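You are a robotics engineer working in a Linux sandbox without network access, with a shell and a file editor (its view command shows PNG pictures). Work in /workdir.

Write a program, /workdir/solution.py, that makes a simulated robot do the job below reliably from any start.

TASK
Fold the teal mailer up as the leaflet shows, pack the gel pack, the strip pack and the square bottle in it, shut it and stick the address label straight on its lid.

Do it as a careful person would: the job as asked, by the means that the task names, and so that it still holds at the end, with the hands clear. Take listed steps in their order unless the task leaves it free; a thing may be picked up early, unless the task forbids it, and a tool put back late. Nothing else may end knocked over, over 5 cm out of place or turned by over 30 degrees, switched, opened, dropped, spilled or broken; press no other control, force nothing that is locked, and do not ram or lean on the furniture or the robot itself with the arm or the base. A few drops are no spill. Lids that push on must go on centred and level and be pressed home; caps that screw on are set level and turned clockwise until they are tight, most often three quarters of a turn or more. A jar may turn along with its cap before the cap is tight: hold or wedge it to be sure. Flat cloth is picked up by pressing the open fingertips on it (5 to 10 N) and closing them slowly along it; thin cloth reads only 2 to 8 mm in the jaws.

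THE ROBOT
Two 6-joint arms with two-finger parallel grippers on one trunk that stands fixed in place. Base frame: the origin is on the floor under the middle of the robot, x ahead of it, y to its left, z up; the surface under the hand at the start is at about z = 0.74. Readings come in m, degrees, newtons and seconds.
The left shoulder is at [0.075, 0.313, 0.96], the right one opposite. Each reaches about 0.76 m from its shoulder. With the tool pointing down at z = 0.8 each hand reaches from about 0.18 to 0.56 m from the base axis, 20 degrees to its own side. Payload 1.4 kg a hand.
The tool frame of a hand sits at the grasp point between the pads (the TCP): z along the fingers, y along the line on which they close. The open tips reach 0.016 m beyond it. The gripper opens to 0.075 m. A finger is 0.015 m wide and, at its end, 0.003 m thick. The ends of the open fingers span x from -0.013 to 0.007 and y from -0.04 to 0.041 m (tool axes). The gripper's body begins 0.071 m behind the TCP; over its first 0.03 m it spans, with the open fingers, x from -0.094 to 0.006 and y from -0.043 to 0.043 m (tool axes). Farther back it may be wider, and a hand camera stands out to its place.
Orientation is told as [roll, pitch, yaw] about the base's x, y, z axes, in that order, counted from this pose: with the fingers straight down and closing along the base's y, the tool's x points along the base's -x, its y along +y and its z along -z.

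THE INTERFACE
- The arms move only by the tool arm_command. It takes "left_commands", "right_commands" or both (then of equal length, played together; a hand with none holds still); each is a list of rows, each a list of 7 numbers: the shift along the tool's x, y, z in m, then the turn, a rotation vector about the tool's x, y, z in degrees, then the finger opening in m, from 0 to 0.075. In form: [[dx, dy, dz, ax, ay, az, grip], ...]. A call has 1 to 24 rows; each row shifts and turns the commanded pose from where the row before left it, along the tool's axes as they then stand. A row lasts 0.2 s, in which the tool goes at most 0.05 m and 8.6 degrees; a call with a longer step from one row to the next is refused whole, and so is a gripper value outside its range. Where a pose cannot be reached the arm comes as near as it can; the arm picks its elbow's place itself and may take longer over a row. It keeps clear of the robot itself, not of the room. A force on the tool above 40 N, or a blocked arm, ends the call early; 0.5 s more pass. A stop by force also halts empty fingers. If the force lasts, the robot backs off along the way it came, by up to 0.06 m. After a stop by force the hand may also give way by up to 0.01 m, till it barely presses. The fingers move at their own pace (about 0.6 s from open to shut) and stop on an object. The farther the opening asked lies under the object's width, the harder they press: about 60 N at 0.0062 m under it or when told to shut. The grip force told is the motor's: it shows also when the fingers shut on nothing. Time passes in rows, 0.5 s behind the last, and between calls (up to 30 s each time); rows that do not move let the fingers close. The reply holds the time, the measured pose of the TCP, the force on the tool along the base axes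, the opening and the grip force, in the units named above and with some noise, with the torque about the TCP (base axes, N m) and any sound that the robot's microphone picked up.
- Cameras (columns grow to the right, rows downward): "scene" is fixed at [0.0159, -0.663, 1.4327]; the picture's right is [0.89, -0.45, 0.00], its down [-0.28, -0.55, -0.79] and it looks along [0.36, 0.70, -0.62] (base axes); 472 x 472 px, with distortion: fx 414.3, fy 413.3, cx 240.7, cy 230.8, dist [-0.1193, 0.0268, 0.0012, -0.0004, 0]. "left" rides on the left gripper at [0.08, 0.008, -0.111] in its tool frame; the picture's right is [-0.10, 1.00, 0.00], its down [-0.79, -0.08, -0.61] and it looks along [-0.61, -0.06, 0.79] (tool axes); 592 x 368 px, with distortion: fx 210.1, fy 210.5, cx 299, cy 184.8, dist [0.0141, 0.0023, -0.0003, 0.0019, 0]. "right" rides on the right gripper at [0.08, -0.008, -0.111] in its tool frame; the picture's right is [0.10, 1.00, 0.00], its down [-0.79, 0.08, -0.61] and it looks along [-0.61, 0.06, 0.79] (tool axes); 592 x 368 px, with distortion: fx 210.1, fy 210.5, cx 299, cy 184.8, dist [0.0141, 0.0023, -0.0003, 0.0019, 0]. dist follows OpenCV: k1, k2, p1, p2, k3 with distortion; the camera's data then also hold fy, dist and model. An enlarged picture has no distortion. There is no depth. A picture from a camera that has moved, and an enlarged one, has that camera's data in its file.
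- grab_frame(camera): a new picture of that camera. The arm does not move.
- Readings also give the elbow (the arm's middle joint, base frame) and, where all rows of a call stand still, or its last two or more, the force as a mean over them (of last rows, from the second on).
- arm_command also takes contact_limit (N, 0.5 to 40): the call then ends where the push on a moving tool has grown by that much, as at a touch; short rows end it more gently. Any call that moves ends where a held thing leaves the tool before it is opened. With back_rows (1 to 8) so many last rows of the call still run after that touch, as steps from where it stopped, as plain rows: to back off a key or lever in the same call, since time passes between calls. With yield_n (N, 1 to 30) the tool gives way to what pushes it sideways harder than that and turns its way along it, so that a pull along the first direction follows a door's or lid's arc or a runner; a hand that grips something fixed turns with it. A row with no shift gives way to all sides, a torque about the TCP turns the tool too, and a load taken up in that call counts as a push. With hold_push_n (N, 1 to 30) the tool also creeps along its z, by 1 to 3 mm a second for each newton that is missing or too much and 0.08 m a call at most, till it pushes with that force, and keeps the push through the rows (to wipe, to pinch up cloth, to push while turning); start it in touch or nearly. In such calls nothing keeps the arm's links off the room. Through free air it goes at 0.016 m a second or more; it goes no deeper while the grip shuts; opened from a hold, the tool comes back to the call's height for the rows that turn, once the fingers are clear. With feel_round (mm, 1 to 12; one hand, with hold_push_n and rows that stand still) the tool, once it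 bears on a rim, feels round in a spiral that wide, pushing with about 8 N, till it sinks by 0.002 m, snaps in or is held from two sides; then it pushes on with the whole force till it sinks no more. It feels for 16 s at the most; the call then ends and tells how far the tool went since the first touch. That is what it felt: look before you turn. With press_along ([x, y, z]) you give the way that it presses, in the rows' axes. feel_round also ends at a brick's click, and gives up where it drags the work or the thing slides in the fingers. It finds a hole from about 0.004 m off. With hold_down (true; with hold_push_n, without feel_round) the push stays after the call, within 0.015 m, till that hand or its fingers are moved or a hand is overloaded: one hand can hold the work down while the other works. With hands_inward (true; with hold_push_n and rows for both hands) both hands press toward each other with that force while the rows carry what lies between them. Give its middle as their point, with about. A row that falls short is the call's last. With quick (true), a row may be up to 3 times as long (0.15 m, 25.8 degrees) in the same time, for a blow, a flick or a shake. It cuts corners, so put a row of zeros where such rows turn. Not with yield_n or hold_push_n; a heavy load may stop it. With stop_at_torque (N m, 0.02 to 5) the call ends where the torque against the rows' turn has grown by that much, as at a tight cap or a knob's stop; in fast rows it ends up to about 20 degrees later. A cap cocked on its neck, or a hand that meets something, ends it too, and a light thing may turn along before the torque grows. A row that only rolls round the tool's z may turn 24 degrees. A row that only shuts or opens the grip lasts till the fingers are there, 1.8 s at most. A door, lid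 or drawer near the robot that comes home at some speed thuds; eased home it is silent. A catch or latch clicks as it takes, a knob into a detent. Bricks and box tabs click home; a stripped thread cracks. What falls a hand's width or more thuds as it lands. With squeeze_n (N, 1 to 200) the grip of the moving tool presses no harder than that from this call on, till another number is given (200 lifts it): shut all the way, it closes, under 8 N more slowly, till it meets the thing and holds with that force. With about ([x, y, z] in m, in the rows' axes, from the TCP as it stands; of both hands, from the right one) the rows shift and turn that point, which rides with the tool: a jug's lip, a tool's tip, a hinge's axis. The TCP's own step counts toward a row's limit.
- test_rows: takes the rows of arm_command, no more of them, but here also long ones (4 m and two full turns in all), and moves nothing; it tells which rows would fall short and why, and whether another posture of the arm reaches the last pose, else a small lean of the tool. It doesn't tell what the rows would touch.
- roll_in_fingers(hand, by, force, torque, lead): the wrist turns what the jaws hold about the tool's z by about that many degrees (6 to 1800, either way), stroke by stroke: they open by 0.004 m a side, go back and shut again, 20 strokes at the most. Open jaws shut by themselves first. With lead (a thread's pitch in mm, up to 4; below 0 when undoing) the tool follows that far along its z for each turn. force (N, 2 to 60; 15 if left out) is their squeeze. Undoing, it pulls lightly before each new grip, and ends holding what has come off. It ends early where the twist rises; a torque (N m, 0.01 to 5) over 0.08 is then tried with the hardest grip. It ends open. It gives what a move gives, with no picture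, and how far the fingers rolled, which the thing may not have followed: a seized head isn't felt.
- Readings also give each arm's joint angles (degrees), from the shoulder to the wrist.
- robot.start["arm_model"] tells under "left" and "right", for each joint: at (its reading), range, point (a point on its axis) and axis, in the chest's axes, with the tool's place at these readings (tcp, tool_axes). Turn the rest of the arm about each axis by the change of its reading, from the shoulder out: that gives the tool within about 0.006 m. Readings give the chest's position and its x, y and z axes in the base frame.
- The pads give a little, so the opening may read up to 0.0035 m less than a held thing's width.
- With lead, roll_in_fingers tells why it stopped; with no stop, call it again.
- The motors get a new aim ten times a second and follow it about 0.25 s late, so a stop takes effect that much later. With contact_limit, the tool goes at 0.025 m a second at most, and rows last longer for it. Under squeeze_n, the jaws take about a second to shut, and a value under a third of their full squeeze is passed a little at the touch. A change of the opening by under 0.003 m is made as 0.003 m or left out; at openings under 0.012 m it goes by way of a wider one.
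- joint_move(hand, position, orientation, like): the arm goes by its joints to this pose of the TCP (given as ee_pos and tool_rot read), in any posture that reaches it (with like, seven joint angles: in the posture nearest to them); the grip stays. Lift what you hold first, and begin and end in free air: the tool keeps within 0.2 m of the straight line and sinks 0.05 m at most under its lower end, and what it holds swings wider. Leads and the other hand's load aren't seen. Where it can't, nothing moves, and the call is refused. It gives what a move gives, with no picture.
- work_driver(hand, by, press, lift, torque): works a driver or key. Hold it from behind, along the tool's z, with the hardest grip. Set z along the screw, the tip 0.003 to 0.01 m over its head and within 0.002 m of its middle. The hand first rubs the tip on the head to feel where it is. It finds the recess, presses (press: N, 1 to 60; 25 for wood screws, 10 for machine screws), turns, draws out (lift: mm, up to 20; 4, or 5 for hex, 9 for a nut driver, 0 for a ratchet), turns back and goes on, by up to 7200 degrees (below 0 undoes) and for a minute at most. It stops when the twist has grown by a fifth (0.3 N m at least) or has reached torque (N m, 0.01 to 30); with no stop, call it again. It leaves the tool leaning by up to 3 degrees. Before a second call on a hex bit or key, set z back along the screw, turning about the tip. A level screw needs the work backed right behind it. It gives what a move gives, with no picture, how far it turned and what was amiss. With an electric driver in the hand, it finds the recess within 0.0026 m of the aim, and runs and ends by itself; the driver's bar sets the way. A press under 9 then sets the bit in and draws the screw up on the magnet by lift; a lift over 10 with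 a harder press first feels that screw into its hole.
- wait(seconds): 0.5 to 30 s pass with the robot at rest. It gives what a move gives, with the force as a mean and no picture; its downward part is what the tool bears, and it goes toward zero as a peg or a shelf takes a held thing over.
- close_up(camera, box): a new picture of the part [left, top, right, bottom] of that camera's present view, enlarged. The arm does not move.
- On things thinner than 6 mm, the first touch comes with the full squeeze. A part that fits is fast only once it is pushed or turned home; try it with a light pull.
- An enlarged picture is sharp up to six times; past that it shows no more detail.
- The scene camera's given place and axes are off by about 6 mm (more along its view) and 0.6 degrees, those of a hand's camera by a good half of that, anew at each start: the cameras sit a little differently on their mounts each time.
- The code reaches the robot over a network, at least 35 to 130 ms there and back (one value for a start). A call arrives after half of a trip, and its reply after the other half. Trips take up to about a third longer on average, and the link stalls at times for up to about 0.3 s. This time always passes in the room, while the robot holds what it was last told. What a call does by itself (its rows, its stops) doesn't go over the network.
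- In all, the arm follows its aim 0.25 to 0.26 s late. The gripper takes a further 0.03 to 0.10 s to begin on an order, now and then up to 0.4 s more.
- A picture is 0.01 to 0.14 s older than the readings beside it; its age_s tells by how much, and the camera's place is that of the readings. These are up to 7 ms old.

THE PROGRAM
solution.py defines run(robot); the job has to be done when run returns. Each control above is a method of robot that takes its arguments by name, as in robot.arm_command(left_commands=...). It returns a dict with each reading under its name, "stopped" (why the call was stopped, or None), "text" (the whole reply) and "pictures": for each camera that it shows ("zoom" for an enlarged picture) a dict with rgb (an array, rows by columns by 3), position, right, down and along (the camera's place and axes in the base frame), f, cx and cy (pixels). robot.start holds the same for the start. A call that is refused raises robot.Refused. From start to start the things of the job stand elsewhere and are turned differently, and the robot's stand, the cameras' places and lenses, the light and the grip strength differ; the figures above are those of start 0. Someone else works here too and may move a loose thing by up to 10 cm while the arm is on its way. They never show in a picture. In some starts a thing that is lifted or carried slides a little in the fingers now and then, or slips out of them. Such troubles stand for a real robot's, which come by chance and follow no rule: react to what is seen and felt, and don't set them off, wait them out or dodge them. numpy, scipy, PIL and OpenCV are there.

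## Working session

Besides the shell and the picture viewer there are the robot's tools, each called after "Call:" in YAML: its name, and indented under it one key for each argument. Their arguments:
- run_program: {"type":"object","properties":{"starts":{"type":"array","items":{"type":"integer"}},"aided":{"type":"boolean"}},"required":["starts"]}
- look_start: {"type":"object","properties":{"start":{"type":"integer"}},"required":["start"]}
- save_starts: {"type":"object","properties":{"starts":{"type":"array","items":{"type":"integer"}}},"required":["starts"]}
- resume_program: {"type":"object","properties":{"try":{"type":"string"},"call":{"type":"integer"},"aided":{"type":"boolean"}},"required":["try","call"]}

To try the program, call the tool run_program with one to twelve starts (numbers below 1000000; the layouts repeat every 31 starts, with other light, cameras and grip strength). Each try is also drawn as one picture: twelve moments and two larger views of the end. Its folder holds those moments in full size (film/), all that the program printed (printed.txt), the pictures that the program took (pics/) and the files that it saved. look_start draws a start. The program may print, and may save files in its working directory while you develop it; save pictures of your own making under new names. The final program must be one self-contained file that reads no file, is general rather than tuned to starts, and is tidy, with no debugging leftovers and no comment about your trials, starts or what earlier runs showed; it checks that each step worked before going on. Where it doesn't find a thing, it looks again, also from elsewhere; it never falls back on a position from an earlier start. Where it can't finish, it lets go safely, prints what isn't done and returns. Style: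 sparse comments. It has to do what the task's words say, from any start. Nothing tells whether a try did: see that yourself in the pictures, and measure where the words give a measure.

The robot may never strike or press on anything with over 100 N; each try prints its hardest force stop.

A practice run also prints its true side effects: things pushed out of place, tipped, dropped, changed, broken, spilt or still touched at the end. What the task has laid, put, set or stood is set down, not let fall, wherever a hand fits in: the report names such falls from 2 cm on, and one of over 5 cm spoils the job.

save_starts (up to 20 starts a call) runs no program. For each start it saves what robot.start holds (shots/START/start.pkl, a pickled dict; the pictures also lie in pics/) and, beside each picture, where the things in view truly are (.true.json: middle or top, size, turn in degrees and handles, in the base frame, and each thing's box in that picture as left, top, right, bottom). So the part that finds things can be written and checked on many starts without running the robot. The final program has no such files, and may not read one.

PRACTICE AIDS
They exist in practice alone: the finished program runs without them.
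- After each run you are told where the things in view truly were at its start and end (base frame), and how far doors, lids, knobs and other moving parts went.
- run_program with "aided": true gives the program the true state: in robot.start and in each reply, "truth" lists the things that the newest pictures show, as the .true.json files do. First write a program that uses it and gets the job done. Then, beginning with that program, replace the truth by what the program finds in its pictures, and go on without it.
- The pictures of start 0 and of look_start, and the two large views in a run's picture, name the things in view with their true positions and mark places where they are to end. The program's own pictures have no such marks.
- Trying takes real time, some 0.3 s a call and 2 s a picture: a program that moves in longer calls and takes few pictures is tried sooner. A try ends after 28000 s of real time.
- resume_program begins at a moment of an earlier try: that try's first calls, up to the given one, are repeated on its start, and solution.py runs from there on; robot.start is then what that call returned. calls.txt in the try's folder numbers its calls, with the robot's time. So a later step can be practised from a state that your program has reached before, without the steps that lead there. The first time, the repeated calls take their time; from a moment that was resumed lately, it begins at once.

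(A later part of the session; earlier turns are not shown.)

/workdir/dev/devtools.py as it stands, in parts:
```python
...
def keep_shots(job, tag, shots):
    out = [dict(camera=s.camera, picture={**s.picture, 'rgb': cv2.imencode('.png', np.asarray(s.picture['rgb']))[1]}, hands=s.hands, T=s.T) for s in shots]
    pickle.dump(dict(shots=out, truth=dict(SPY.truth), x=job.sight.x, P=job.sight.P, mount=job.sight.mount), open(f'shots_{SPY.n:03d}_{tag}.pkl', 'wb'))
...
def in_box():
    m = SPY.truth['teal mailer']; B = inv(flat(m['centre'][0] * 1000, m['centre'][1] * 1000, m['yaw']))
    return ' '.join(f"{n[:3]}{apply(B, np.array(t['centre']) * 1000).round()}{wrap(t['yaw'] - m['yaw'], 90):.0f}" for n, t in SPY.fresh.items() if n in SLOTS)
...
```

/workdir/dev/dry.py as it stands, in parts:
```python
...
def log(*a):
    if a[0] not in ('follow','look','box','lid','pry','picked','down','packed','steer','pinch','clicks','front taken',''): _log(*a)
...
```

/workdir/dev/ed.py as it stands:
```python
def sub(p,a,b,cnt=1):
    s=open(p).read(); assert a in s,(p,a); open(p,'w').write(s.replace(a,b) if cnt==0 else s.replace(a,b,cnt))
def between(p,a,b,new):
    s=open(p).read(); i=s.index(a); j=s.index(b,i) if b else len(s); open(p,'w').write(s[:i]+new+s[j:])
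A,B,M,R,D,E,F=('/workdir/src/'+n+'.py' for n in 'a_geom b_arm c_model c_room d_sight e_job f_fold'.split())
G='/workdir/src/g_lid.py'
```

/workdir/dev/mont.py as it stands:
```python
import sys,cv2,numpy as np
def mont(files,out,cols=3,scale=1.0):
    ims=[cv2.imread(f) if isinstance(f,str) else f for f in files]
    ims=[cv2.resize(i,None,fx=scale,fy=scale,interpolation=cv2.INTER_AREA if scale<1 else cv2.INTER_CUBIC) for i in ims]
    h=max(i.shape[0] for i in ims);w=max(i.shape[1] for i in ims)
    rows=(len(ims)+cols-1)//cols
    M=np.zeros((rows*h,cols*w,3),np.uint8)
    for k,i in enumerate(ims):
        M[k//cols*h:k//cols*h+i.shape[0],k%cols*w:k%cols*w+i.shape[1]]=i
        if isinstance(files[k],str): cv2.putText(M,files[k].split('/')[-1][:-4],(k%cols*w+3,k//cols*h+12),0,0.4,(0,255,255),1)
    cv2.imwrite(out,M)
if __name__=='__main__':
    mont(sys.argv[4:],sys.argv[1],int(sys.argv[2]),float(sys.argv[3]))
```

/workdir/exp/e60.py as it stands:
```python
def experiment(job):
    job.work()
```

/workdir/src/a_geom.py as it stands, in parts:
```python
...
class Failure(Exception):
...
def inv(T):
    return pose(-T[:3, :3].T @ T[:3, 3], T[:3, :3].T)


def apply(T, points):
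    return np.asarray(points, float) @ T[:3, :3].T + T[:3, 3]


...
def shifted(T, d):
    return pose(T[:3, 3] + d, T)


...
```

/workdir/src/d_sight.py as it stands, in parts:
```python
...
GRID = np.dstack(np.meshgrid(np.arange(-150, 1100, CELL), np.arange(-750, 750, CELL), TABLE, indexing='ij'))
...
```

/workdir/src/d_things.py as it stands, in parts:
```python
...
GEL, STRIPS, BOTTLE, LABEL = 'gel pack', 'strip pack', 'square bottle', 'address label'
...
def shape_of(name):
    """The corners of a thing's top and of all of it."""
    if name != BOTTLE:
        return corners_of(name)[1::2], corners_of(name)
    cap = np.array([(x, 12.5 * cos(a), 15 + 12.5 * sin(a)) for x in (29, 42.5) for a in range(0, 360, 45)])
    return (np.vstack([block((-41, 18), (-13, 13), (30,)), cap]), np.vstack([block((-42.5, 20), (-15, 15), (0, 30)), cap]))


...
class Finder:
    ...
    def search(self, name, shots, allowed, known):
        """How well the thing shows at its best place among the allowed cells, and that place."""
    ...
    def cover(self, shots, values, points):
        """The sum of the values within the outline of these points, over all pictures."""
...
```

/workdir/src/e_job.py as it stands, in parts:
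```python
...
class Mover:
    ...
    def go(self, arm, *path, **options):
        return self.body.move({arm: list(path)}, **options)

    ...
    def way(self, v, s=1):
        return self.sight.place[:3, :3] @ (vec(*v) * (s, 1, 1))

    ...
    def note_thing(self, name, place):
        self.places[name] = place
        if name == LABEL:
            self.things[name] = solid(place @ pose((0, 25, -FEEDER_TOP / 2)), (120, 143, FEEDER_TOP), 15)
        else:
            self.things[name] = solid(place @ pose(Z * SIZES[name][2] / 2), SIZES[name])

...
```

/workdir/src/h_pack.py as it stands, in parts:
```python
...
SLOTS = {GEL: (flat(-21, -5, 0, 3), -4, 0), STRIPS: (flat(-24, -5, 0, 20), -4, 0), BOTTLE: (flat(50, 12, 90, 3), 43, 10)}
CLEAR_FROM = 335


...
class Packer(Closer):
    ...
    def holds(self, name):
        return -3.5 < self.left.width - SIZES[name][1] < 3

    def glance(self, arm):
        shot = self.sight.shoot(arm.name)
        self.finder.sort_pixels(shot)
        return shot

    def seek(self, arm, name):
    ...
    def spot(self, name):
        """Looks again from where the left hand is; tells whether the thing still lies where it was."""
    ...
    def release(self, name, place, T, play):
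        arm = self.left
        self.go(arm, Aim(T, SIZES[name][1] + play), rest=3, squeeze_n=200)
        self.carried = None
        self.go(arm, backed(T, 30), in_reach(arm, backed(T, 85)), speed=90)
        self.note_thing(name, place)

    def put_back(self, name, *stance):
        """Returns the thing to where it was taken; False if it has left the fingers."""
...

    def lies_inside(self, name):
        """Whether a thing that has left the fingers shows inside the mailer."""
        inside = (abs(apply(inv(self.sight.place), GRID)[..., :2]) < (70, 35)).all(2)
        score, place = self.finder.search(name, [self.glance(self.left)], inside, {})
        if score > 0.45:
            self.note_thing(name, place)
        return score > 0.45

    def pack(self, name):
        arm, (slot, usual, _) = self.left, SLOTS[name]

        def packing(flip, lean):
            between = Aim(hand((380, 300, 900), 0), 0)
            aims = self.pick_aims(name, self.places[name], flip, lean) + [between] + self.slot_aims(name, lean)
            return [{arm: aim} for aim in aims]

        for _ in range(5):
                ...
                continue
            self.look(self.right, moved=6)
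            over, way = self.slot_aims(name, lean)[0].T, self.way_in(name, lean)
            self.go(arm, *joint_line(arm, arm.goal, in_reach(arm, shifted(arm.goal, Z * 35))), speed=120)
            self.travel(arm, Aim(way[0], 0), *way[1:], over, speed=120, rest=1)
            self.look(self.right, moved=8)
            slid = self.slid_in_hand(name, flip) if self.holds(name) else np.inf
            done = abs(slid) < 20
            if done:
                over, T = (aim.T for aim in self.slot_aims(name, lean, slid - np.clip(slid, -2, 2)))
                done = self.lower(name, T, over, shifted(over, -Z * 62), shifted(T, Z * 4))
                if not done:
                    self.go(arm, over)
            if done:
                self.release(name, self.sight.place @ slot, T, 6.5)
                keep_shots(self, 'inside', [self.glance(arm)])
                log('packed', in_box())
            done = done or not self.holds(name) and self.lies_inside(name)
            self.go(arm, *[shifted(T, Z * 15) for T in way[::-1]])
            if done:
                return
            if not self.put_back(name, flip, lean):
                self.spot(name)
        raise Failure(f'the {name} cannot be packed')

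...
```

```bash
cd /workdir; cat dev/devtools.py; cat dev/last.sh dev/part.sh dev/show.sh
```

```text
import pickle, time, traceback
np.set_printoptions(precision=1, suppress=True, linewidth=200)
_LOG = open('log.txt', 'w')
class Spy:
    def __init__(self, robot):
        self.r = robot; self.start = robot.start; self.Refused = robot.Refused; self.n = 0; self.base = 0; self.truth = {}; self.last = robot.start
        self.take(robot.start)
    def take(self, r):
        self.fresh = {t['name']: t for t in r.get('truth', [])}
        self.truth.update(self.fresh)
    def __getattr__(self, name):
        def call(**k):
            self.n += 1
            r = getattr(self.r, name)(**k)
            self.take(r)
            if 'clock' in r: self.last = r
            odd = [l for l in r['text'].split('\n') if not l.startswith(('left_', 'right_', 'chest', 'clock', 'right joints', 'left joints')) and 'times; it has' not in l and 'stops so far' not in l and l.strip()]
            if (odd or r['stopped']) and name not in ('grab_frame',): log('   !', name, (r['stopped'] or '')[:70], [o[:150] for o in odd if not o.startswith('stopped')])
            return r
        return call
SPY = None
def log(*a):
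    a = [round(float(v), 2) if isinstance(v, (float, np.floating)) else v for v in a]
    print(f'[{SPY.n}]' if SPY else '', *a, file=_LOG, flush=True)
SHORT = {'teal mailer ' + k: v for k, v in {'front wall': 'front', 'back wall': 'back', 'lid': 'lid', 'tuck flap': 'flap'}.items()}
for _s, _n in ((1, 'right'), (-1, 'left')):
    for _k, _v in {'front ear': 'front ear', 'back ear': 'back ear', 'lid wing': 'wing', 'outer wall': 'outer', 'wall top': 'top', 'inner wall': 'inner'}.items():
        SHORT[f'teal mailer {_n} {_k}'] = (_v, _s)
def nm(n): return n if isinstance(n, str) else {'front ear': 'fe', 'back ear': 'be', 'wing': 'w', 'outer': 'o', 'top': 't', 'inner': 'i'}[n[0]] + 'LR'[n[1] > 0]
def true_folds(fresh=True): return {SHORT[k]: t['now'] for k, t in (SPY.fresh if fresh else SPY.truth).items() if k in SHORT}
def truth_line():
    m = SPY.truth.get('teal mailer')
    if not m: return ''
    return f"{m['centre']} {m['yaw']} t{m['tilt']} " + ' '.join(f'{nm(k)}={v:.0f}' for k, v in true_folds().items() if abs(v) > .5)
def state(job, arm):
    B = inv(job.sight.place)
    return f"{arm.name[0]} at {apply(B, arm.at[:3, 3])} goal {apply(B, arm.goal[:3, 3])} F {B[:3, :3] @ arm.force} w {arm.width:.1f}"
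def snap(job, tag, cams=('scene',), focus=None, arm=None):
    got = {}
    for cam in cams:
        if cam == 'scene':
            c, r = focus or ((0, 40, 40), 170)
            shot = job.sight.zoom('scene', apply(job.sight.place, vec(*c) + r * np.vstack([np.eye(3), -np.eye(3)]) * (1, 1, .6)), 0)
        else: shot = job.sight.shoot(cam)
        got.update(SPY.fresh)
        im = np.ascontiguousarray(shot.rgb[..., ::-1]).astype('u1')
        if cam != 'scene': im = np.ascontiguousarray(im[::-1, ::-1])
        cv2.imwrite(f's{SPY.n:03d}_{tag}.jpg', im)
    SPY.fresh = got
    log(tag, truth_line(), '|', state(job, arm) if arm else '')
def save(job, tag):
    d = {k: v for k, v in vars(job).items() if k not in ('robot', 'body', 'left', 'right', 'sight', 'cards', 'finder')}
    d = {k: ('Pinch', v.name, v.flip, v.along, v.radius, v.slant) if isinstance(v, Pinch) else v for k, v in d.items()}
    pickle.dump(dict(n=SPY.n + SPY.base, job=d, finder=(job.finder.free, job.finder.tints), left=vars(job.left), right=vars(job.right), x=job.sight.x, P=job.sight.P, mount=job.sight.mount,
                     pictures={c: {**p, 'rgb': np.asarray(p['rgb']).shape} for c, p in SPY.start['pictures'].items()}), open(f'state_{tag}.pkl', 'wb'))
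    log('SAVED', tag)
def restore(blob):
    import base64
    r = SPY.wait(seconds=0.5)
    d = min((pickle.loads(base64.b64decode(b)) for b in blob), key=lambda d: sum(np.linalg.norm(Arm(n, r).read[:3, 3] - d[n]['read'][:3, 3]) for n in SIDE))
    SPY.base = d['n']
    SPY.start = {**r, 'pictures': {c: {**p, 'rgb': np.zeros(p['rgb'], 'u1')} for c, p in d['pictures'].items()}}
    job = Job(SPY)
    vars(job).update({k: Pinch(*v[1:]) if isinstance(v, tuple) and v[:1] == ('Pinch',) else v for k, v in d['job'].items()}); vars(job.left).update(d['left']); vars(job.right).update(d['right'])
    job.finder.free, job.finder.tints = d.get('finder', (True, {}))
    job.sight.mount = d['mount']; job.sight.keep(d['x'], d['P']); job.body.note(r)
    return job
def run(robot):
    global SPY
    SPY = Spy(robot); t0 = time.time()
    try:
        experiment(restore(BLOB) if BLOB else Job(SPY))
    except Exception:
        log(traceback.format_exc()); print('EXC')
    log('real', time.time() - t0, 'cpu', time.process_time())
import os
START = int(os.getcwd().split('start')[-1]) if 'start' in os.getcwd() else 0
def ang(*names): f = true_folds(); return ','.join(f'{f[n]:.0f}' if n in f else '?' for n in names)
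def tf(name): return true_folds(False).get(name, 0)
def sync(job, place=True, cam='scene'):
    """take the folds (and the place if it has moved) from the truth"""
    for k, v in true_folds(False).items(): job.sight.expect(k, v, 3)
    m = SPY.truth['teal mailer']; T = flat(m['centre'][0] * 1000, m['centre'][1] * 1000, m['yaw'])
    d = inv(job.sight.place) @ T
    if np.linalg.norm(d[:2, 3]) > 4 or abs(bearing(d[:, 0])) > 1.6: job.sight.expect_place(T, 3); log('moved', d[:2, 3], bearing(d[:, 0]))
def wrench(job, arm):
    q = inverse(arm.side, arm.read)[0]; given = inverse(arm.side, arm.sent)[0] - q
    tau = (given - FRICTION * arm.slack) * STIFFNESS
    W = np.array([rotvec(forward(arm.side, q + d) @ inv(forward(arm.side, q))) for d in np.eye(6) / 100]) * 100
    s = np.linalg.lstsq(np.c_[levers(arm.side, q), W * 100] / (STIFFNESS * FRICTION)[:, None], tau / (STIFFNESS * FRICTION), rcond=0.02)[0]
    B = job.sight.place[:3, :3].T
    return f"F{B @ s[:3]} M{(B @ s[3:] * 10).round()}cNm ft{(B @ SPY.last[arm.name + '_ft_torque'] * 100).round()} dR{B @ rotvec(arm.goal @ inv(arm.at))} dp{B @ (arm.goal - arm.at)[:3, 3]} w{arm.width:.1f}"
def look(job, cam, spread=6):
    S = job.sight; shot = S.shoot(cam); old = S.place
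    for k, v in true_folds(False).items(): S.expect(k, v, 2)
    S.expect_place(S.place, spread); r = S.fit([shot], (14, 10, 6, 4, 3)); d = inv(old) @ S.place
    log('look', cam, r, d[:3, 3], bearing(d[:, 0]))
def true_things(job, edge):
    job.edge = edge
    for n, size in (('gel pack', (90, 48, 17)), ('strip pack', (85, 36, 17)), ('square bottle', (85, 30, 30))):
        t = SPY.truth.get(n)
        if t: job.things[n] = solid(pose(np.array(t['centre']) * 1000, turn(Z * t['yaw'])), size)
    t = SPY.truth['address label']; T = pose(np.array(t['centre']) * 1000, turn(Z * t['yaw']))
    job.things['feeder'] = solid(T @ pose((0, 25, -37)), (120, 143, 75), 15)
def err(job):
    if 'teal mailer' not in SPY.truth: return ''
    m = SPY.truth['teal mailer']; d = inv(flat(m['centre'][0] * 1000, m['centre'][1] * 1000, m['yaw'])) @ job.sight.place
    f = job.sight.folds
    return f"err {d[:3, 3]} {bearing(d[:, 0]):.1f} " + ' '.join(f'{nm(k)}={v:.0f}({f[k] - v:+.0f})' for k, v in true_folds(False).items() if abs(v) > 3 or abs(f[k] - v) > 3)
def why(job, scenes):
    out = []; R = job.room(scenes); k = 0
    for i, scene in enumerate(scenes):
        parts = job.obstacles({k: v for aim in scene.values() for k, v in aim.folds.items()})
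        for arm, aim in scene.items():
            for c in np.nonzero(R[k] < job.ROOM * 0.6)[0]:
                what = ['reach', 'table', 'trunk', 'casing', 'finger', 'arms'][c]
                me = Posture(arm.side, aim.T, aim.grip)
                if c == 3: what += ':' + min((g, nm(n) if n in PANELS else str(n), w) for n, p in parts.items() for g, w in ((hand_gaps(aim.T, aim.grip, p)[0], ''), (me.link_gap(p), '*')))[1]
                if c == 4: what += ':' + min((hand_gaps(aim.T, aim.grip, p)[1], nm(n) if n in PANELS else str(n)) for n, p in parts.items() if n not in aim.touch)[1]
                if c == 0: what += str(inverse(arm.side, aim.T)[0].round())
                out.append(f'{i}{arm.name[0]}.{what}={R[k, c]:.0f}')
            k += 1
    return ' '.join(out[:8])
def off(name, place):
    t = SPY.truth.get(name)
    if place is None or not t: return ''
    return f"at {place[:3, 3] - Z * TABLE} off {place[:2, 3] - np.array(t['centre'][:2]) * 1000} {wrap(bearing(place[:, 0]) - t['yaw'], 360 if name == LABEL else 180):.1f}"
def keep_shots(job, tag, shots):
    out = [dict(camera=s.camera, picture={**s.picture, 'rgb': cv2.imencode('.png', np.asarray(s.picture['rgb']))[1]}, hands=s.hands, T=s.T) for s in shots]
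    pickle.dump(dict(shots=out, truth=dict(SPY.truth), x=job.sight.x, P=job.sight.P, mount=job.sight.mount), open(f'shots_{SPY.n:03d}_{tag}.pkl', 'wb'))
def label_truth(job):
    t, m = SPY.fresh.get('address label'), SPY.truth.get('teal mailer lid')
    if not t: return 'no label'
    b = SPY.truth['teal mailer']
    return f"TRUE label {t['centre']} {t['yaw']} t{t['tilt']} {t['foot_top_z']} lid {m['centre']} {m.get('yaw')} {m['now']} box {b['centre']} {b['yaw']}"
def tab(job, arm, s, tag):
    job.sight.shoot(arm.name); f = true_folds(False); o, t, i = (f.get((n, s), 0) for n in ('outer', 'top', 'inner'))
    B = inv(job.sight.place); T = sided(s, B @ arm.at)
    log('tab', tag, f'o{o:.1f} t{t:.1f} i{i:.1f} x{98.3 + 58 * cos(o) + 6.7 * cos(o + t) + 57 * cos(o + t + i):.2f}', 'at', T[:3, 3], f'roll {np.degrees(np.arcsin(T[0, 2])):.1f}', 'F', B[:3, :3] @ arm.force * (s, 1, 1), f'w{arm.width:.1f}', 'tilt', SPY.truth['teal mailer']['tilt'], job.body.clicks)
def in_box():
    m = SPY.truth['teal mailer']; B = inv(flat(m['centre'][0] * 1000, m['centre'][1] * 1000, m['yaw']))
    return ' '.join(f"{n[:3]}{apply(B, np.array(t['centre']) * 1000).round()}{wrap(t['yaw'] - m['yaw'], 90):.0f}" for n, t in SPY.fresh.items() if n in SLOTS)
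#END
#!/bin/bash
# last.sh [n runs] [grep pattern]: compact logs of the newest runs
cd /workdir; date +%T; for d in $(ls -d runs/* | tail -${1:-1}); do echo == $d; grep -E "${2:-.}" $d/log.txt | grep -v "^  \|^Traceback" | sed -E 's/ (fe|be|w)[LR]=[-0-9]+(\([-+0-9]+\))?//g; s/\[0\.[0-9]+, [-0-9.]+, 0.7[0-9]+\] [-0-9.]+//; s/ +/ /g; s/\[ /[/g; s/\.([] ])/\1/g' | cut -c1-${W:-170}; done
#!/bin/bash
# part.sh run_start from-pattern [n lines]
cd /workdir; sed -n "/$2/,\$p" runs/$1/log.txt | grep -v "^  \|^Traceback" | head -${3:-40} | sed -E 's/ (fe|be|o|t|i)[LR]=(79|8[0-9]|9[0-9]|10[01])(\([-+][0-9]+\))?//g; s/ +/ /g; s/\[ /[/g; s/\.([] ])/\1/g' | cut -c1-${W:-200}
#!/bin/bash
# usage: show.sh [start] [cols] [scale] [glob]
cd /workdir; d=$(ls -d runs/*_start${1:-*} | sort | tail -1); echo $d; date +%T; sed -E 's/ (fe|be|o|t|i)[LR]=(79|8[0-9]|9[0-9]|10[01])//g; s/ +/ /g' $d/log.txt | cut -c1-${W:-260}
rm -f pics/m.png; ls $d/${4:-s*}.jpg >/dev/null 2>&1 && python3 dev/mont.py pics/m.png ${2:-5} ${3:-0.65} $d/${4:-s*}.jpg
```

```bash
cd /workdir; cat src/e_job.py
```

```text
# ---------------------------------------------------------------- planning moves

def hand(p, yaw, lean=0.0, toward=None):
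    """Fingertips at p, the sloping side of the fingers toward yaw, the tips leaning toward a bearing."""
    toward = yaw if toward is None else toward
    return pose(p, turn(vec(sin(toward), -cos(toward), 0) * lean) @ turn(Z * yaw) @ DOWN)


def sided(s, T):
    """A hand's pose in the mailer's frame, mirrored where s is -1."""
    return np.diag([s, 1, 1, 1]) @ T @ np.diag([1, s, 1, 1])


def backed(T, d):
    return T @ pose((0, 0, -d))


def in_reach(arm, T):
    """The pose, drawn toward the shoulder as far as the arm needs."""
    inward = unit((vec(60, 300 * arm.side, 0) - T[:3, 3]) * (1, 1, 0))
    return next((E for d in range(0, 200, 8) if arm.room(E := shifted(T, inward * d)) > 6), T)


def joint_line(arm, A, B):
    a, b = inverse(arm.side, A)[0], inverse(arm.side, B)[0]
    n = int(max(np.linalg.norm(A[:3, 3] - B[:3, 3]) / 28, abs(a - b).max() / 12)) + 1
    swept = [forward(arm.side, a + t * (b - a)) for t in np.arange(1, n) / n]
    straight = [pose(p, T) for p, T in zip(np.linspace(A[:3, 3], B[:3, 3], n + 1)[1:], swept)]
    return (straight if all(arm.room(T) > 1 for T in straight) else swept) + [B]


class Mover:
    # The room wanted: to joint limits, the table, the trunk, things from casing and fingers, and the other arm.
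    ROOM = vec(6, 12, 20, 12, 5, 20)
    edge = 0.0

    def __init__(self, robot):
        self.robot = robot
        self.body = Body(robot)
        self.left, self.right = self.body.left, self.body.right
        self.sight = Sight(robot, self.body)
        self.finder = Finder(self.sight)
        self.places, self.things, self.cards = {}, {}, {}

    def other(self, arm):
        return self.left if arm is self.right else self.right

    def go(self, arm, *path, **options):
        return self.body.move({arm: list(path)}, **options)

    def rest_pose(self, arm):
        return hand((300, 290 * arm.side, 940), -45 * arm.side, 25)

    def way(self, v, s=1):
        return self.sight.place[:3, :3] @ (vec(*v) * (s, 1, 1))

    def card(self, changes):
        """Points on each panel after these changes to the folds and the place."""
        folds = {**self.sight.folds, **changes}
        place = folds.pop('place', self.sight.place)
        key = tuple(folds.values())
        if key not in self.cards:
            if len(self.cards) > 300:
                self.cards.clear()
            self.cards[key] = {name: apply(T, POINTS[name]) for name, T in frames(folds).items()}
        return {name: apply(place, points) for name, points in self.cards[key].items()}

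    def obstacles(self, changes):
        return {name: p[p[:, 2] > TABLE + 8] for name, p in {**self.card(changes), **self.things}.items()}

    def crowding(self, changes):
        """How far the mailer would fall short of room to the things, the trunk and the table's edge."""
        card = np.vstack(list(self.card(changes).values()))[::3]
        gaps = [cKDTree(points).query(card, distance_upper_bound=60)[0].min() for points in self.things.values()]
        gaps += [card[:, 0].min() - 150, apply(changes['place'], block((-70, 70), (-54, 54), (0,)))[:, 0].min() - self.edge + 15]
        return np.maximum(0, 1 - np.array(gaps) / 25)

    def postures(self, arm, aim=None):
        """Where the arm is and, if it pushes, where it is commanded to be."""
        aim = aim or Aim(arm.goal, arm.grip, arm.push)
        poses = [aim.T] + ([bent(arm.side, aim.T, aim.push)] if np.linalg.norm(aim.push) > 3 else [])
        return [Posture(arm.side, T, aim.grip) for T in poses]

    def room(self, scenes):
        """The room of each hand in each scene (arm -> aim); an arm that is left out stays where it is."""
        present, found = {arm: self.postures(arm) for arm in (self.left, self.right)}, []
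        for scene in scenes:
            placed = {**present, **{arm: self.postures(arm, aim) for arm, aim in scene.items()}}
            apart = min(a.gap(b) for a in placed[self.left] for b in placed[self.right])
            parts = self.obstacles({k: v for aim in scene.values() for k, v in aim.folds.items()})
            for arm, aim in scene.items():
                me = placed[arm][0]
                firm, soft = (np.vstack([NOTHING] + [p for name, p in parts.items() if (name in aim.touch) == touched])
                              for touched in (False, True))
                casing, finger = hand_gaps(aim.T, aim.grip, NOTHING if aim.holds_on else firm)
                casing = min(casing, hand_gaps(aim.T, aim.grip, NOTHING if aim.holds_on else soft)[0])
                found.append((min(arm.room(p.T) for p in placed[arm]), me.table_gap(),
                              min(p.trunk_gap() for p in placed[arm]),
                              min(casing, me.link_gap(firm), me.link_gap(soft)), finger, apart))
        return np.array(found)

    def wants(self, scenes):
        """How far the scenes fall short of the room wanted."""
        flips = 0
        for arm in (self.left, self.right):
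            joints = [inverse(arm.side, scene[arm].T)[0][5] for scene in scenes if arm in scene]
            flips += (abs(np.diff(joints)) > 170).sum()
        moved = [self.crowding(aim.folds) for scene in scenes for aim in scene.values() if 'place' in aim.folds]
        return np.r_[np.ravel(moved), np.maximum(0, 1 - self.room(scenes) / self.ROOM).ravel(), 10.0 * flips]

    def plan(self, make, usual, spread, choices=((),), brush=12, strict=True):
        """Values near the usual ones, after one of the choices, for which the scenes from make have room."""
        def cost(choice, values):
            return np.square(self.wants(make(*choice, *values))).sum()

        found = []
        for choice in sorted(choices, key=lambda choice: cost(choice, usual)):
            values = search(lambda values: self.wants(make(*choice, *values)), usual, spread)
            found.append((cost(choice, values), (*choice, *values)))
            if found[-1][0] < 0.3:
                break
        best = min(found)[1]
        least = self.room(make(*best)).min(0)
        log('plan', make.__name__, np.round(best), least.round(), min(found)[0], why(self, make(*best)))
        if strict and (least < (0, -2, -5, -brush, -brush, -8)).any():
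            raise NoRoom('the hands have no room')
        return best

    def plan_scenes(self, make, *ranges):
        return make(*self.plan(make, *ranges))

    def route(self, arm, T, grip):
        """A clear way from where the hand is to T."""
        A, best = arm.goal, (np.inf, None)
        for rise, out in [(0, 0)] + [(r, o) for o in (0, 70, 150) for r in (30, 70, 120, 180, 240)]:
            tops = [pose((*E[:2, 3], max(E[2, 3], min(A[2, 3], T[2, 3]) + rise)), E) for E in (A, T)]
            tops = [shifted(E, (-out / 3, out * arm.side, 0)) for E in tops] if rise else []
            stops = [A, *tops, T]
            aims = [Aim(E, grip) for P, Q in zip(stops, stops[1:]) for E in joint_line(arm, P, Q)]
            cost = (rise + out) / 500 + 3 * np.square(self.wants([{arm: aim} for aim in aims])[:-7]).sum()
            if cost < best[0]:
                best = cost, aims
            if best[0] < 0.3 + rise / 500:
                break
        if best[0] > 2:
            log('route', arm.name, best[0], self.room([{arm: aim} for aim in best[1]]).min(0).round(), len(best[1]), why(self, [{arm: aim} for aim in best[1]]))
        return best[1]

    def travel(self, arm, aim, *then, **options):
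        if arm.strayed:
            self.body.jump(arm, arm.at)
        return self.go(arm, *self.route(arm, aim.T, aim.grip), *then, **options)

    def park(self, arm):
        self.travel(arm, Aim(self.rest_pose(arm), arm.grip), speed=200)

    def overview(self, arms):
        """Pictures of the table from above, ending in the rest pose."""
        shots = []
        for x, z, lean in ((300, 1010, 0), (470, 1000, 18), (None, None, None)):
            self.body.move({arm: [Aim(hand((x, 300 * arm.side, z), 0, lean) if x else self.rest_pose(arm), 0)]
                            for arm in arms}, speed=200, rest=1)
            shots += [self.sight.shoot(arm.name) for arm in arms]
        return shots

    def note_thing(self, name, place):
        self.places[name] = place
        if name == LABEL:
            self.things[name] = solid(place @ pose((0, 25, -FEEDER_TOP / 2)), (120, 143, FEEDER_TOP), 15)
        else:
            self.things[name] = solid(place @ pose(Z * SIZES[name][2] / 2), SIZES[name])

    def find(self, name, shots, near=None):
        """Looks for a thing in the pictures: on its side of the table, or at a place and then round about it."""
        x, y, _ = np.moveaxis(GRID, 2, 0)
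        table = (x > self.edge) & (x < 820) & (abs(y) < 600)
        if near is None:
            areas = [((y < -100) if name == LABEL else (y > -50), 0.45)]
        else:
            areas = [(np.hypot(x - near[0, 3], y - near[1, 3]) < reach, least) for reach, least in ((22, 0.7), (150, 0.45))]
        for area, least in areas:
            score, place = self.finder.search(name, shots, table & area, self.places)
            if score > least:
                fitted = self.finder.refine(name, shots, place)
                if np.linalg.norm((fitted - place)[:3, 3]) < 22:
                    self.note_thing(name, fitted)
                    log('find', name, score, off(name, fitted))
                    return True
        log('missed', name, score)
        return False

    def survey(self):
        arms = self.left, self.right
        shots = self.overview(arms) + [self.sight.shoot('scene')]
        log('blank', self.sight.find_blank(shots[-3:]))
        for shot in shots[::-1][:3]:
            log('fit', self.sight.fit([shot], (24, 18, 12, 8, 5, 3, 3)))
        for arm in arms:
            self.calibrate(arm)
        for shot in shots:
            self.finder.sort_pixels(shot)
        keep_shots(self, 'survey', shots)
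        self.edge, self.things['border'] = self.finder.free_table(shots)
        far = self.things['border'][(self.things['border'][:, 0] > self.edge + 300) & (abs(self.things['border'][:, 1]) < 450)]
        self.things['leaflet'] = np.vstack([far + (0.3 * z, 0, z) for z in range(15, 200, 25)])
        log('edge', self.edge, len(far), err(self))
        for name in SIZES:
            if not self.find(name, [shot for shot in shots if shot.camera == ('right' if name == LABEL else 'left')]):
                raise Failure(f'the {name} is not to be seen')

    def calibrate(self, arm):
        centre, s, tips = apply(self.sight.place, (0, 40, 0)), arm.side, False
        ahead = bearing(centre - (60, 300 * s, 0))
        for back, height, yaw, lean, toward in ((60, 110, 0, 25, 0), (30, 70, -60, 25, -40), (10, 60, 0, 15, 0),
                                                (50, 70, 70, 25, 50)):
            p = centre + (-back * cos(ahead), -back * sin(ahead), height)
            self.go(arm, Aim(in_reach(arm, hand(p, ahead + s * yaw, lean, ahead + s * toward)), 0 if tips else 75), rest=1)
            tips = tips or self.sight.see_fingertips(arm)
            log('calib', tips, self.sight.fit([self.sight.shoot(arm.name)], (14, 10, 6, 4, 3)))
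        self.go(arm, Aim(self.rest_pose(arm), 0))
```

```bash
cd /workdir; cat src/j_label.py
```

```text
# ---------------------------------------------------------------- the label
# Its frame: y runs from the edge that stands off the feeder to the top of the text.

LABEL_PLACE = flat(20, 0, 0, 58.5)
LABEL_CORNERS = np.array([(46, -46, 0), (46, 46, 0), (-46, 46, 0), (-46, -46, 0)], float)
DIAGONAL, ACROSS = unit((-1, 1, 0)), unit((1, 1, 0))
SHUT_BOX = np.vstack([block((-99.8, 99.8), (-55.5, 55.5), (0,)), block((-99.8, 99.8), (-52.5, 55.5), (59.5,))])


def along_outline(corners, count=14):
    return np.vstack([np.linspace(a, b, count + 2)[1:-1] for a, b in zip(corners, np.roll(corners, -1, 0))])


def filled(mask):
    """The largest part of a mask, without its holes."""
    out = np.zeros(mask.shape, 'u1')
    contours = cv2.findContours(mask.astype('u1'), cv2.RETR_EXTERNAL, cv2.CHAIN_APPROX_NONE)[0]
    return cv2.drawContours(out, sorted(contours, key=cv2.contourArea)[-1:], -1, 1, -1)


def label_pixels(shot, expected):
    """The bright patch at and round the place where the label is expected."""
    core, near = (np.zeros(shot.light.shape, 'u1') for _ in range(2))
    for mask, scale in ((core, 0.7), (near, 1.7)):
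        corners = apply(expected, LABEL_CORNERS * scale)
        cv2.fillConvexPoly(mask, np.clip(shot.project(corners), -2000, 2000).astype('i4'), 1)
    white = shot.kinds['white'] & (shot.masked < 0.5)
    if (white & (core > 0)).sum() < 0.1 * core.sum() + 1:
        return core * 0
    bright = cv2.blur(shot.light, (3, 3)) > 0.8 * np.percentile(shot.light[white & (core > 0)], 70)
    patch = shot.kinds['white'] & morph(morph(bright, cv2.MORPH_OPEN, 2), cv2.MORPH_CLOSE, 17) & (near > 0)
    count, parts = cv2.connectedComponents(morph(patch, cv2.MORPH_OPEN, 13).astype('u1'))
    return filled(parts == 1 + np.bincount(parts[core > 0], minlength=count + 1)[1:].argmax())


def fit_outline(views, outline, spread, least_shown=0.5):
    """Values that lay an outline on the masks' borders in the views (shot, mask, hidden), and the share that agrees."""
    fields = [cv2.blur(cv2.distanceTransform(1 - mask, cv2.DIST_L2, 5) - cv2.distanceTransform(mask, cv2.DIST_L2, 5), (3, 3))
              for _, mask, _ in views]

    def misses(u):
        points = outline(u * spread)
        return np.concatenate([sample(field, shot.project(points)) * apply(inv(shot.T), points)[:, 2] / shot.picture['f']
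                               for (shot, _, _), field in zip(views, fields)])

    u = np.zeros(len(spread))
    for reach in (16, 12, 8, 6, 4, 3, 2, 1.5, 1.5):
        shown = np.concatenate([shot.within(uv) & (sample(hidden, uv) < 0.5)
                                for shot, _, hidden in views for uv in [shot.project(outline(u * spread))]])
        r, J = misses(u), slopes(misses, u)
        w = shown / (1 + (r / reach) ** 2) ** 2 / reach ** 2
        u = u - np.linalg.solve(np.eye(len(u)) + J.T @ (J * w[:, None]), u + J.T @ (w * r))
    return u * spread, (abs(misses(u))[shown] < 2).sum() / max(shown.sum(), least_shown * len(shown))


def drooping(points, along, across):
    """Points of the label where it hangs from its first corner."""
    return points - Z * (along * (points @ DIAGONAL / 130 + 0.5) ** 2 + across * (points @ ACROSS / 65) ** 2)[:, None]


class Corner:
    """A pinch on the right corner of the label's free edge."""
    AT, SLOPE = vec(33, -31, 0), 27

    def __init__(self, flip, slant, bend):
        self.bend = bend
        self.ahead = vec(-sin(slant), cos(slant), 0)
        self.local = pose(self.AT, np.c_[np.cross(flip * Z, self.ahead), flip * Z, self.ahead])

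    def lifting(self, label, bend, shift, twist=0, pull=0, grip=0):
        """The corner bent up, twisted in its own plane, and moved along and off the label."""
        T = label @ pose((0, *shift)) @ about(self.AT + Y * 16, X * -bend) @ about(self.AT, Z * -twist) @ self.local
        return Aim(T, grip, Z * pull, touch=(LABEL,))

    def reaching(self, label, back):
        """The open fingers level with the label's free edge."""
        aim = self.lifting(label, self.bend, (-16 * (1 - cos(self.bend)), -16 * sin(self.bend) + 3), grip=28)
        aim.T = shifted(aim.T, label[:3, :3] @ self.ahead * -back)
        return aim

    def prising(self, label, twist, pull):
        """The twist makes the glue let go from the side edge on, under a pull too light to tip the feeder."""
        return [self.lifting(label, 55, shift, twist * turned, pull * pulled) for shift, turned, pulled in (
            ((0, 0), 0.4, 0.75), ((2, 4), 1, 1), ((6, 14), 1, 0.5), ((10, 25), 0.7, 0), ((18, 38), 0.3, 0))]

    def leaving(self, label):
        return [self.lifting(label, bend, shift) for bend, shift in ((55, (25, 50)), (48, (30, 85)), (40, (25, 120)))]

    def over(self, lid, height):
        """The held label's pose, with the pinch this high over its place and the drooping top edge level."""
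        return shifted(lid, Z * height) @ about(self.AT, X * -self.SLOPE) @ about(self.AT, Y * 5)


class Labeller(Packer):
    # Over the lid: the left fingertips' x, y and height, and the hand's yaw and lean.
    VIEWS = (20, 0, 170, 90, 22), (-90, 10, 150, 70, 25)
    LAID = 9

    def on_lid(self, x, y, z, yaw, lean, toward=0, press=0):
        return Aim(self.sight.place @ hand((x, y, z), yaw, lean, toward), 0, -Z * press, touch=NAMES)

    def box_in(self, shot):
        """Where the shut mailer stands by one picture, and the share of its outline that agrees."""
        place = self.sight.place
        rim = along_outline(SHUT_BOX[cv2.convexHull(shot.project(apply(place, SHUT_BOX)).astype('f4'), returnPoints=False)[:, 0]])
        hidden = np.maximum(shot.masked, morph(shot.label, cv2.MORPH_DILATE, 9))
        mask = filled(morph(shot.card + shot.label > 0, cv2.MORPH_CLOSE, 13))
        values, share = fit_outline([(shot, mask, hidden)], lambda v: apply(place @ flat(*v), rim), vec(8, 8, 4, 1.5), 0.25)
        return place @ flat(*values), share

    def watch(self, label):
        """Two pictures of the shut mailer from above; each camera's pose is put right by the mailer's outline."""
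        def viewing(*values):
            return [{self.left: self.on_lid(*values)}]

        shots, places = [], []
        for view in self.VIEWS:
            self.travel(self.left, self.plan_scenes(viewing, view, (20, 15, 20, 20, 15))[0][self.left], rest=2)
            shot = self.sight.zoom('left', apply(self.sight.place, np.vstack([SHUT_BOX, SHUT_BOX * (0.8, 1, 2)])), 14)
            self.finder.sort_pixels(shot)
            keep_shots(self, 'watch', [shot])
            shot.label = label_pixels(shot, self.sight.place @ LABEL_PLACE if label is None else label)
            place, share = self.box_in(shot)
            log('box', share, (inv(self.sight.place) @ place)[:3, 3], bearing((inv(self.sight.place) @ place)[:, 0]))
            if share < 0.4:
                return None
            shots.append(shot)
            places.append(place)
        self.sight.expect_place(blend(*places, 0.5), 2)
        for shot, place in zip(shots, places):
            shot.T = self.sight.place @ inv(place) @ shot.T
        return shots

    def watch_box(self, label=None):
        for _ in range(3):
            shots = self.watch(label)
            if shots:
                return shots
            self.sight.expect_place(self.covering([self.sight.shoot('left'), self.sight.shoot('scene')]), 6)
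        raise Failure('the mailer does not look shut')

    def lid_angle(self, shots):
        """The fold of the lid at which its print looks alike from both sides."""
        def likeness(angle):
            points = apply(self.lid_frame(angle), block(np.arange(-92, -25, 0.7), np.arange(135, 210, 0.7), (-HALF,)))
            return np.corrcoef([sample(shot.light, shot.project(points)) for shot in shots])[0, 1]

        return max(range(60, 100), key=likeness)

    def press_lid(self, x, most):
        """Presses on the lid near its front edge, rocking a little, till it is down."""
        arm = self.right

        def pressing(yaw, lean, toward):
            return [{arm: self.on_lid(x, -34, z, yaw, lean, toward, press)} for z, press in ((115, 0), (85, 0), (59.5, 5))]

        above, near, down = (scene[arm] for scene in self.plan_scenes(pressing, (90, 12, 180), (60, 12, 60)))
        self.travel(arm, above, near)
        self.go(arm, down, speed=30, rest=2)
        for press in np.linspace(7, most, 3):
            if arm.at[2, 3] > TABLE + 62:
                self.go(arm, *[Aim(shifted(down.T, self.way(d)), 0, -Z * press * share) for d, share in (
                    (X * 9, 0.5), (X * -9, 1), (Y * 9, 0.5), (Y * -6, 1), (Y * 0, 1))], speed=40, rest=3)
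                snap(self, 'repress', ('left',), arm=arm)
        self.go(arm, down, rest=10)
        self.go(arm, near, above, speed=60)
        self.park(arm)

    def make_sure_shut(self):
        for x, most in ((0, 12), (-45, 15), (45, 18), (0, 22), (None, None)):
            angle = self.lid_angle(self.watch_box())
            log('lid', angle, ang('lid'))
            if angle > 90:
                return
            if x is None or angle < 68:
                raise Failure('the lid does not go down')
            self.park(self.left)
            self.press_lid(x, most)

    def label_in(self, shots, expected, spread):
        """The label's frame and corners as the pictures show them, or None."""
        def frame(v):
            return turned @ about(Corner.AT, v[3:6]) @ pose(v[:3])

        rim, views = along_outline(LABEL_CORNERS), [(shot, shot.label, shot.masked) for shot in shots]
        for angle in (0, -15, 15, -30, 30):
            turned = expected @ about(Corner.AT, Z * angle)
            values, share = fit_outline(views, lambda v: apply(frame(v), drooping(rim, *v[6:])), spread)
            log('label', angle, share, values)
            if share > 0.55:
                return frame(values), apply(frame(values), drooping(LABEL_CORNERS, *values[6:]))

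    def spot_label(self):
        arm = self.right
        for _ in range(3):
            old = self.places[LABEL]
            ahead = bearing(old[:3, 3] - (60, -300, 0))
            self.travel(arm, Aim(in_reach(arm, hand(old[:3, 3] + Z * 70, ahead, 8)), 75), rest=2)
            shots = [self.glance(arm)]
            keep_shots(self, 'feeder', shots)
            if not self.find(LABEL, shots, old):
                self.seek(arm, LABEL)
            elif np.linalg.norm((self.places[LABEL] - old)[:3, 3]) < 30:
                return self.places[LABEL]
        raise Failure('the label is not to be seen')

    def nudged(self, angle):
        return self.sight.place @ about(X * -140, Z * angle)

    def nudge(self, angle):
        """The open fingers push the shut mailer by its front edge, away from the robot and round to the left."""
        arm = self.left
        aims = [Aim(self.nudged(a) @ hand((15, y, z), 90), 75) for a, y, z in (
            (0, -90, 90), (0, -90, 44), *((a, -71, 44) for a in np.linspace(0, angle, 5)), (angle, -88, 44), (angle, -95, 95))]
        self.travel(arm, aims[0])
        self.go(arm, *aims[1:], speed=35)
        self.sight.expect_place(self.nudged(angle), 8)
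        self.watch_box()
        log('nudged', angle, err(self))
        self.park(arm)

    def pull_label(self, corner, label):
        arm = self.right
        self.travel(arm, corner.reaching(label, 45), rest=2)
        self.go(arm, corner.reaching(label, 0), speed=60, rest=2)
        snap(self, 'reached', ('right',), arm=arm)
        for twist, pull in ((15, 4), (20, 6), (20, 9)):
            self.go(arm, corner.lifting(label, corner.bend, (0, -3)), speed=40, rest=3)
            self.go(arm, *corner.prising(label, twist, pull), speed=25, spin=20, rest=2)
            log('prised', twist, arm.force, arm.lag, SPY.truth.get('label feeder'))
            if arm.force[2] < 6.5:
                self.go(arm, *corner.leaving(label), speed=35, rest=2)
                snap(self, 'peeled', ('right',), arm=arm)
                return
        self.go(arm, corner.lifting(label, corner.bend, (0, -3)), speed=40)
        self.let_go(arm, 28)
        raise Failure('the label does not come off its feeder')

    def peel_label(self):
        arm, label = self.right, self.spot_label()

        def labelling(flip, slant, bend, angle=0):
            corner = Corner(flip, slant, bend)
            laid = corner.over(self.nudged(abs(angle)) @ LABEL_PLACE, self.LAID) @ corner.local
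            return [{arm: aim} for aim in (corner.reaching(label, 45), corner.reaching(label, 0), corner.prising(label, 15, 4)[1],
                                           corner.leaving(label)[-1], Aim(shifted(laid, Z * 80), 0), Aim(laid, 0, touch=NAMES),
                                           Aim(backed(laid, 35), 12, touch=NAMES))]

        for bearable in (0, 0.3):
            *stance, angle = self.plan(labelling, (5, 32, 1), (32, 12, 27), SIGNS[1], strict=False)
            if abs(angle) < 3 or np.square(self.wants(labelling(*stance))).sum() < bearable:
                break
            self.nudge(min(abs(angle) + 4, 27))
            label = self.spot_label()
        corner = Corner(*self.plan(labelling, (5, 32), (32, 12), SIGNS[1]))
        self.pull_label(corner, label)
        hover = corner.over(self.sight.place @ LABEL_PLACE, 75) @ corner.local
        self.go(arm, *joint_line(arm, arm.goal, shifted(hover, Z * 45)), hover, speed=100, rest=2)
        return corner

    def held_label(self, corner):
        held = self.right.at @ inv(corner.local)
        return self.label_in(self.watch_box(held @ about(Corner.AT, ACROSS * -12)), held, vec(8, 8, 5, 10, 10, 10, 15, 8))

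    def lay_label(self, corner):
        """Brings the label's top edge over its place, sets it down there and lowers the rest; False if none is held."""
        arm, seen = self.right, self.held_label(corner)
        for _ in range(2):
            # The pinch can hold a fold in the label. It springs out as the fingers ease, while the glue keeps it on them.
            if seen is None or seen[1][1:3, 2].mean() > arm.at[2, 3] - 38:
                self.go(arm, Aim(arm.goal, 5), rest=3)
                self.go(arm, Aim(arm.goal, 0), rest=3)
                seen = self.held_label(corner)
        if seen is None:
            return False
        for left in range(5, -1, -1):
            (frame, corners), lid = seen, self.sight.place @ LABEL_PLACE
            edge, pivot = corners[1:3].mean(0), apply(lid, Y * 46)
            level = self.way(Y) * np.degrees(unit(corners[1] - corners[2])[2])
            # Lying flat, the label will be turned as its frame is twisted about the upright.
            *_, z, w = Rotation.from_matrix(lid[:3, :3].T @ turn(level) @ frame[:3, :3]).as_quat()
            twist = level + Z * (1.8 - wrap(2 * bearing((w, z))))
            start, pinch = pose(pivot - edge) @ about(edge, twist) @ arm.at, apply(inv(frame), arm.at[:3, 3])
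            log('hover', apply(inv(lid), corners).ravel(), self.sight.place[:3, :3].T @ twist, pinch, label_truth(self))
            if not left or np.linalg.norm((pivot - edge)[:2]) < 2.5 and np.linalg.norm(twist) < 1.5 and edge[2] < pivot[2] + 18:
                break
            self.go(arm, shifted(start, Z * 11), speed=40, rest=2)
            seen = self.held_label(corner)
            if seen is None:
                break
        save(self, 'hover')
        self.go(arm, shifted(start, Z * 6), start, speed=15, rest=1)
        snap(self, 'touch', ('left',), arm=arm); log(label_truth(self))
        ends = [(x, np.hypot(46 - y, z), bearing((46 - y, z)))
                for x, y, z in (apply(inv(lid), start[:3, 3]), (pinch[0] - 0.7, pinch[1] + 1, self.LAID))]
        self.go(arm, *[pose(apply(lid, (x, 46 - r * cos(a), r * sin(a))), start) for x, r, a in np.linspace(*ends, 7)],
                speed=20, rest=2)
        snap(self, 'laid', ('left',), arm=arm); log(label_truth(self))
        return True

    def label_miss(self, give):
        """How the label's top edge lies from where it belongs, or None; the label may stand off the lid by some give."""
        shots = self.watch_box()
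        place = self.sight.place @ LABEL_PLACE
        seen = self.label_in(shots, place, vec(7, 7, give, give, give, 5, 1, 1))
        if seen:
            right, left = apply(inv(place), seen[1][1:3])
            log('miss', (right + left) / 2 - Y * 46, bearing(right - left), label_truth(self))
            return flat(*(right + left)[:2] / 2, bearing(right - left), 0) @ pose(Y * -46)

    def straighten_label(self):
        """Slides the pinched label, which lies but loosely on the lid, till it is in its place."""
        arm, start, last = self.right, self.right.goal, np.inf
        for _ in range(3):
            miss = self.label_miss(3)
            size = np.inf if miss is None else np.linalg.norm(apply(miss, LABEL_CORNERS) - LABEL_CORNERS, axis=1).max()
            if size > 0.85 * last:
                self.go(arm, start, speed=15, spin=5, rest=2)
            if size < 5 or size >= 0.85 * last:
                return
            place, start, last = self.sight.place @ LABEL_PLACE, arm.goal, size
            self.go(arm, place @ inv(place @ miss) @ start, speed=15, spin=5, rest=2)

    def release_label(self):
        arm, helper = self.right, self.left

        def pinning(x, y, *stance):
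            return [{helper: self.on_lid(x, y, z, *stance, press)} for z, press in ((95, 0), (66, 0), (58.5, 7))]

        above, near, pinned = (scene[helper] for scene in self.plan_scenes(pinning, (10, 8, 55, 22, 15), (14, 20, 50, 15, 50)))
        self.travel(helper, above, near)
        self.go(helper, pinned.T, pinned, speed=25, rest=1)
        self.go(arm, Aim(shifted(arm.goal, Z * 4), 12), rest=3)
        snap(self, 'open', ('left',), arm=arm)
        self.go(arm, backed(arm.goal, 35), speed=40)
        snap(self, 'out', ('left',), arm=arm); log(label_truth(self))
        self.go(arm, shifted(arm.goal, Z * 50))
        self.go(helper, pinned.T, above, speed=60)

    def smooth_label(self):
        """One hand holds the mailer down while the other strokes the label, from its middle outward."""
        arm, holder = self.right, self.left

        def stroke(x, y, yaw, lean):
            return self.on_lid(x, y, 58.5, yaw, lean, yaw + 90, 4)

        def stroking(yaw, lean, *holding):
            held = self.on_lid(-68, 0, 58.5, *holding, 11)
            return [{holder: held, arm: stroke(x, y, yaw, lean)} for x, y in ((-20, 0), (60, 38), (60, -38))]

        stance = self.plan(stroking, (90, 15, 70, 28, 0), (20, 12, 40, 12, 40))
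        held = stroking(*stance)[0][holder]
        self.travel(holder, Aim(shifted(held.T, Z * 35), 0), shifted(held.T, Z * 8))
        self.go(holder, held.T, held, speed=30)
        middle = stroke(20, 0, *stance[:2]).T
        self.travel(arm, Aim(shifted(middle, Z * 35), 0))
        for s in (1, -1):
            self.go(arm, shifted(middle, Z * 8), middle, speed=50)
            lanes = [(20 + 40 * x * (-1) ** k, s * 12.5 * k) for k in range(4) for x in (1, -1)]
            self.go(arm, *[stroke(x, y, *stance[:2]) for x, y in [(20, 0)] + lanes], speed=50)
            snap(self, 'wiped', ('left',), arm=arm); log(label_truth(self))
            self.go(arm, arm.goal, shifted(arm.goal, Z * 25), speed=60)
        self.go(holder, held.T, shifted(held.T, Z * 35), speed=60)
        self.park(arm)

    def stick_label(self):
        for _ in range(3):
            if self.lay_label(self.peel_label()):
                break
            self.park(self.right)
        else:
            raise Failure('the label does not come off its feeder')
        self.straighten_label()
        self.release_label()
        self.smooth_label()
        miss = self.label_miss(1)
        self.park(self.left)
        if miss is None:
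            raise Failure('the label is not to be seen on the lid')
        offset, skew = np.linalg.norm(miss[:2, 3]), bearing(miss[:, 0])
        log('done', miss[:2, 3], skew, label_truth(self))
        if abs(skew) > 4 or offset > 8:
            raise Failure(f'the label sits {offset:.0f} mm and {abs(skew):.0f} degrees off its place')


# ---------------------------------------------------------------- the job

class Job(Labeller):
    def stand_down(self):
        """Sets down what is carried, opens both hands and draws them back."""
        if self.carried:
            with suppress(Failure, self.robot.Refused):
                self.put_back(*self.carried)
        for arm in (self.left, self.right):
            with suppress(Failure, self.robot.Refused):
                self.go(arm, Aim(arm.at), Aim(arm.at, min(75, max(36, arm.width + 10))), rest=2, squeeze_n=200)
        for arm in (self.left, self.right):
            with suppress(Failure, self.robot.Refused):
                self.go(arm, in_reach(arm, backed(arm.goal, 70)), speed=80)
                self.park(arm)

    def work(self):
        steps = [('find the things', self.survey), ('make room', self.make_room), ('fold the front wall', self.fold_front),
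                 ('fold the back wall', self.fold_back), ('fold the side walls', self.fold_sides), ('pack', self.fill),
                 ('fold the lid in', self.close), ('see that it is shut', self.make_sure_shut),
                 ('stick the label straight', self.stick_label)]
        for k, (_, step) in enumerate(steps):
            try:
                step()
                save(self, step.__name__)
            except (Failure, self.robot.Refused) as trouble:
                log(traceback.format_exc())
                print(f'Stopped: {trouble}. Not done: {", ".join(name for name, _ in steps[k:])}.')
                return self.stand_down()
        print('The mailer is folded, packed, shut and labelled.')


def run(robot):
    Job(robot).work()
```

```bash
cd /workdir; python3 - <<'E'
exec(open('dev/ed.py').read())
H='/workdir/src/h_pack.py'
sub(H,"CLEAR_FROM = 335\n","""# A kind of pixel, and the least share of its top that a packed thing shows it on; the front wall hides much of the bottle.
PACKED = {GEL: ('blue', 0.2), STRIPS: ('not card or blue', 0.6), BOTTLE: ('not card', 0.05)}
CLEAR_FROM = 335
""")
between(H,"    def lies_inside(self, name):","    def pack(self, name):",'''    def shows_inside(self, name):
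        """Whether a thing that has left the fingers shows in the mailer, at its place or elsewhere."""
        shot, (kind, share) = self.glance(self.left), PACKED[name]
        keep_shots(self, 'inside', [shot])
        top = apply(self.sight.place @ SLOTS[name][0], shape_of(name)[0])
        log('shows', name, self.finder.cover([shot], [shot.kinds[kind] * (1 - shot.masked)], top) / max(1, self.finder.cover([shot], [1 - shot.masked], top)), in_box())
        if self.finder.cover([shot], [(shot.kinds[kind] - share) * (1 - shot.masked)], top) > 0:
            return True
        inside = (abs(apply(inv(self.sight.place), GRID)[..., :2]) < (70, 35)).all(2)
        return self.finder.search(name, [shot], inside, {})[0] > 0.45

    def lies_outside(self, name):
        with suppress(Failure):
            self.seek(self.left, name)
        return (abs((inv(self.sight.place) @ self.places[name])[:2, 3]) > (95, 55)).any()

''')
between(H,"            if done:\n                self.release(name, self.sight.place @ slot","        raise Failure(f'the {name} cannot be packed')",'''            if done:
                self.release(name, self.sight.place @ slot, T, 6.5)
            inside = not self.holds(name) and self.shows_inside(name)
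            self.go(arm, *[shifted(T, Z * 15) for T in way[::-1]])
            if inside or done and not self.lies_outside(name):
                return self.note_thing(name, self.sight.place @ slot)
            if not done and not self.put_back(name, flip, lean):
                self.spot(name)
''')
E
grep -n "masked" src/d_sight.py | head; timeout 560 python3 dev/dry.py exp/e60.py 5 | tail -5
```

```text
243:        ok = shot.within(uv) & ~through_card(eye, world, placed, EDGE_PANEL) & (sample(shot.masked, uv) < 0.5)
249:            & (sample(shot.masked, line + 2 * d) < 0.5) & shot.within(line)
277:            shot.masked = self.hand_mask(shot)
plan viewing [-90.  10. 150.  70.  25.] [ 33. 183. 201.  50.  50.  50.] 0.0 
miss [ 0. -0.  0.] 0.0 
done [ 0. -0.] 0.0 
The mailer is folded, packed, shut and labelled.
robot time 848 cpu 24.1
```

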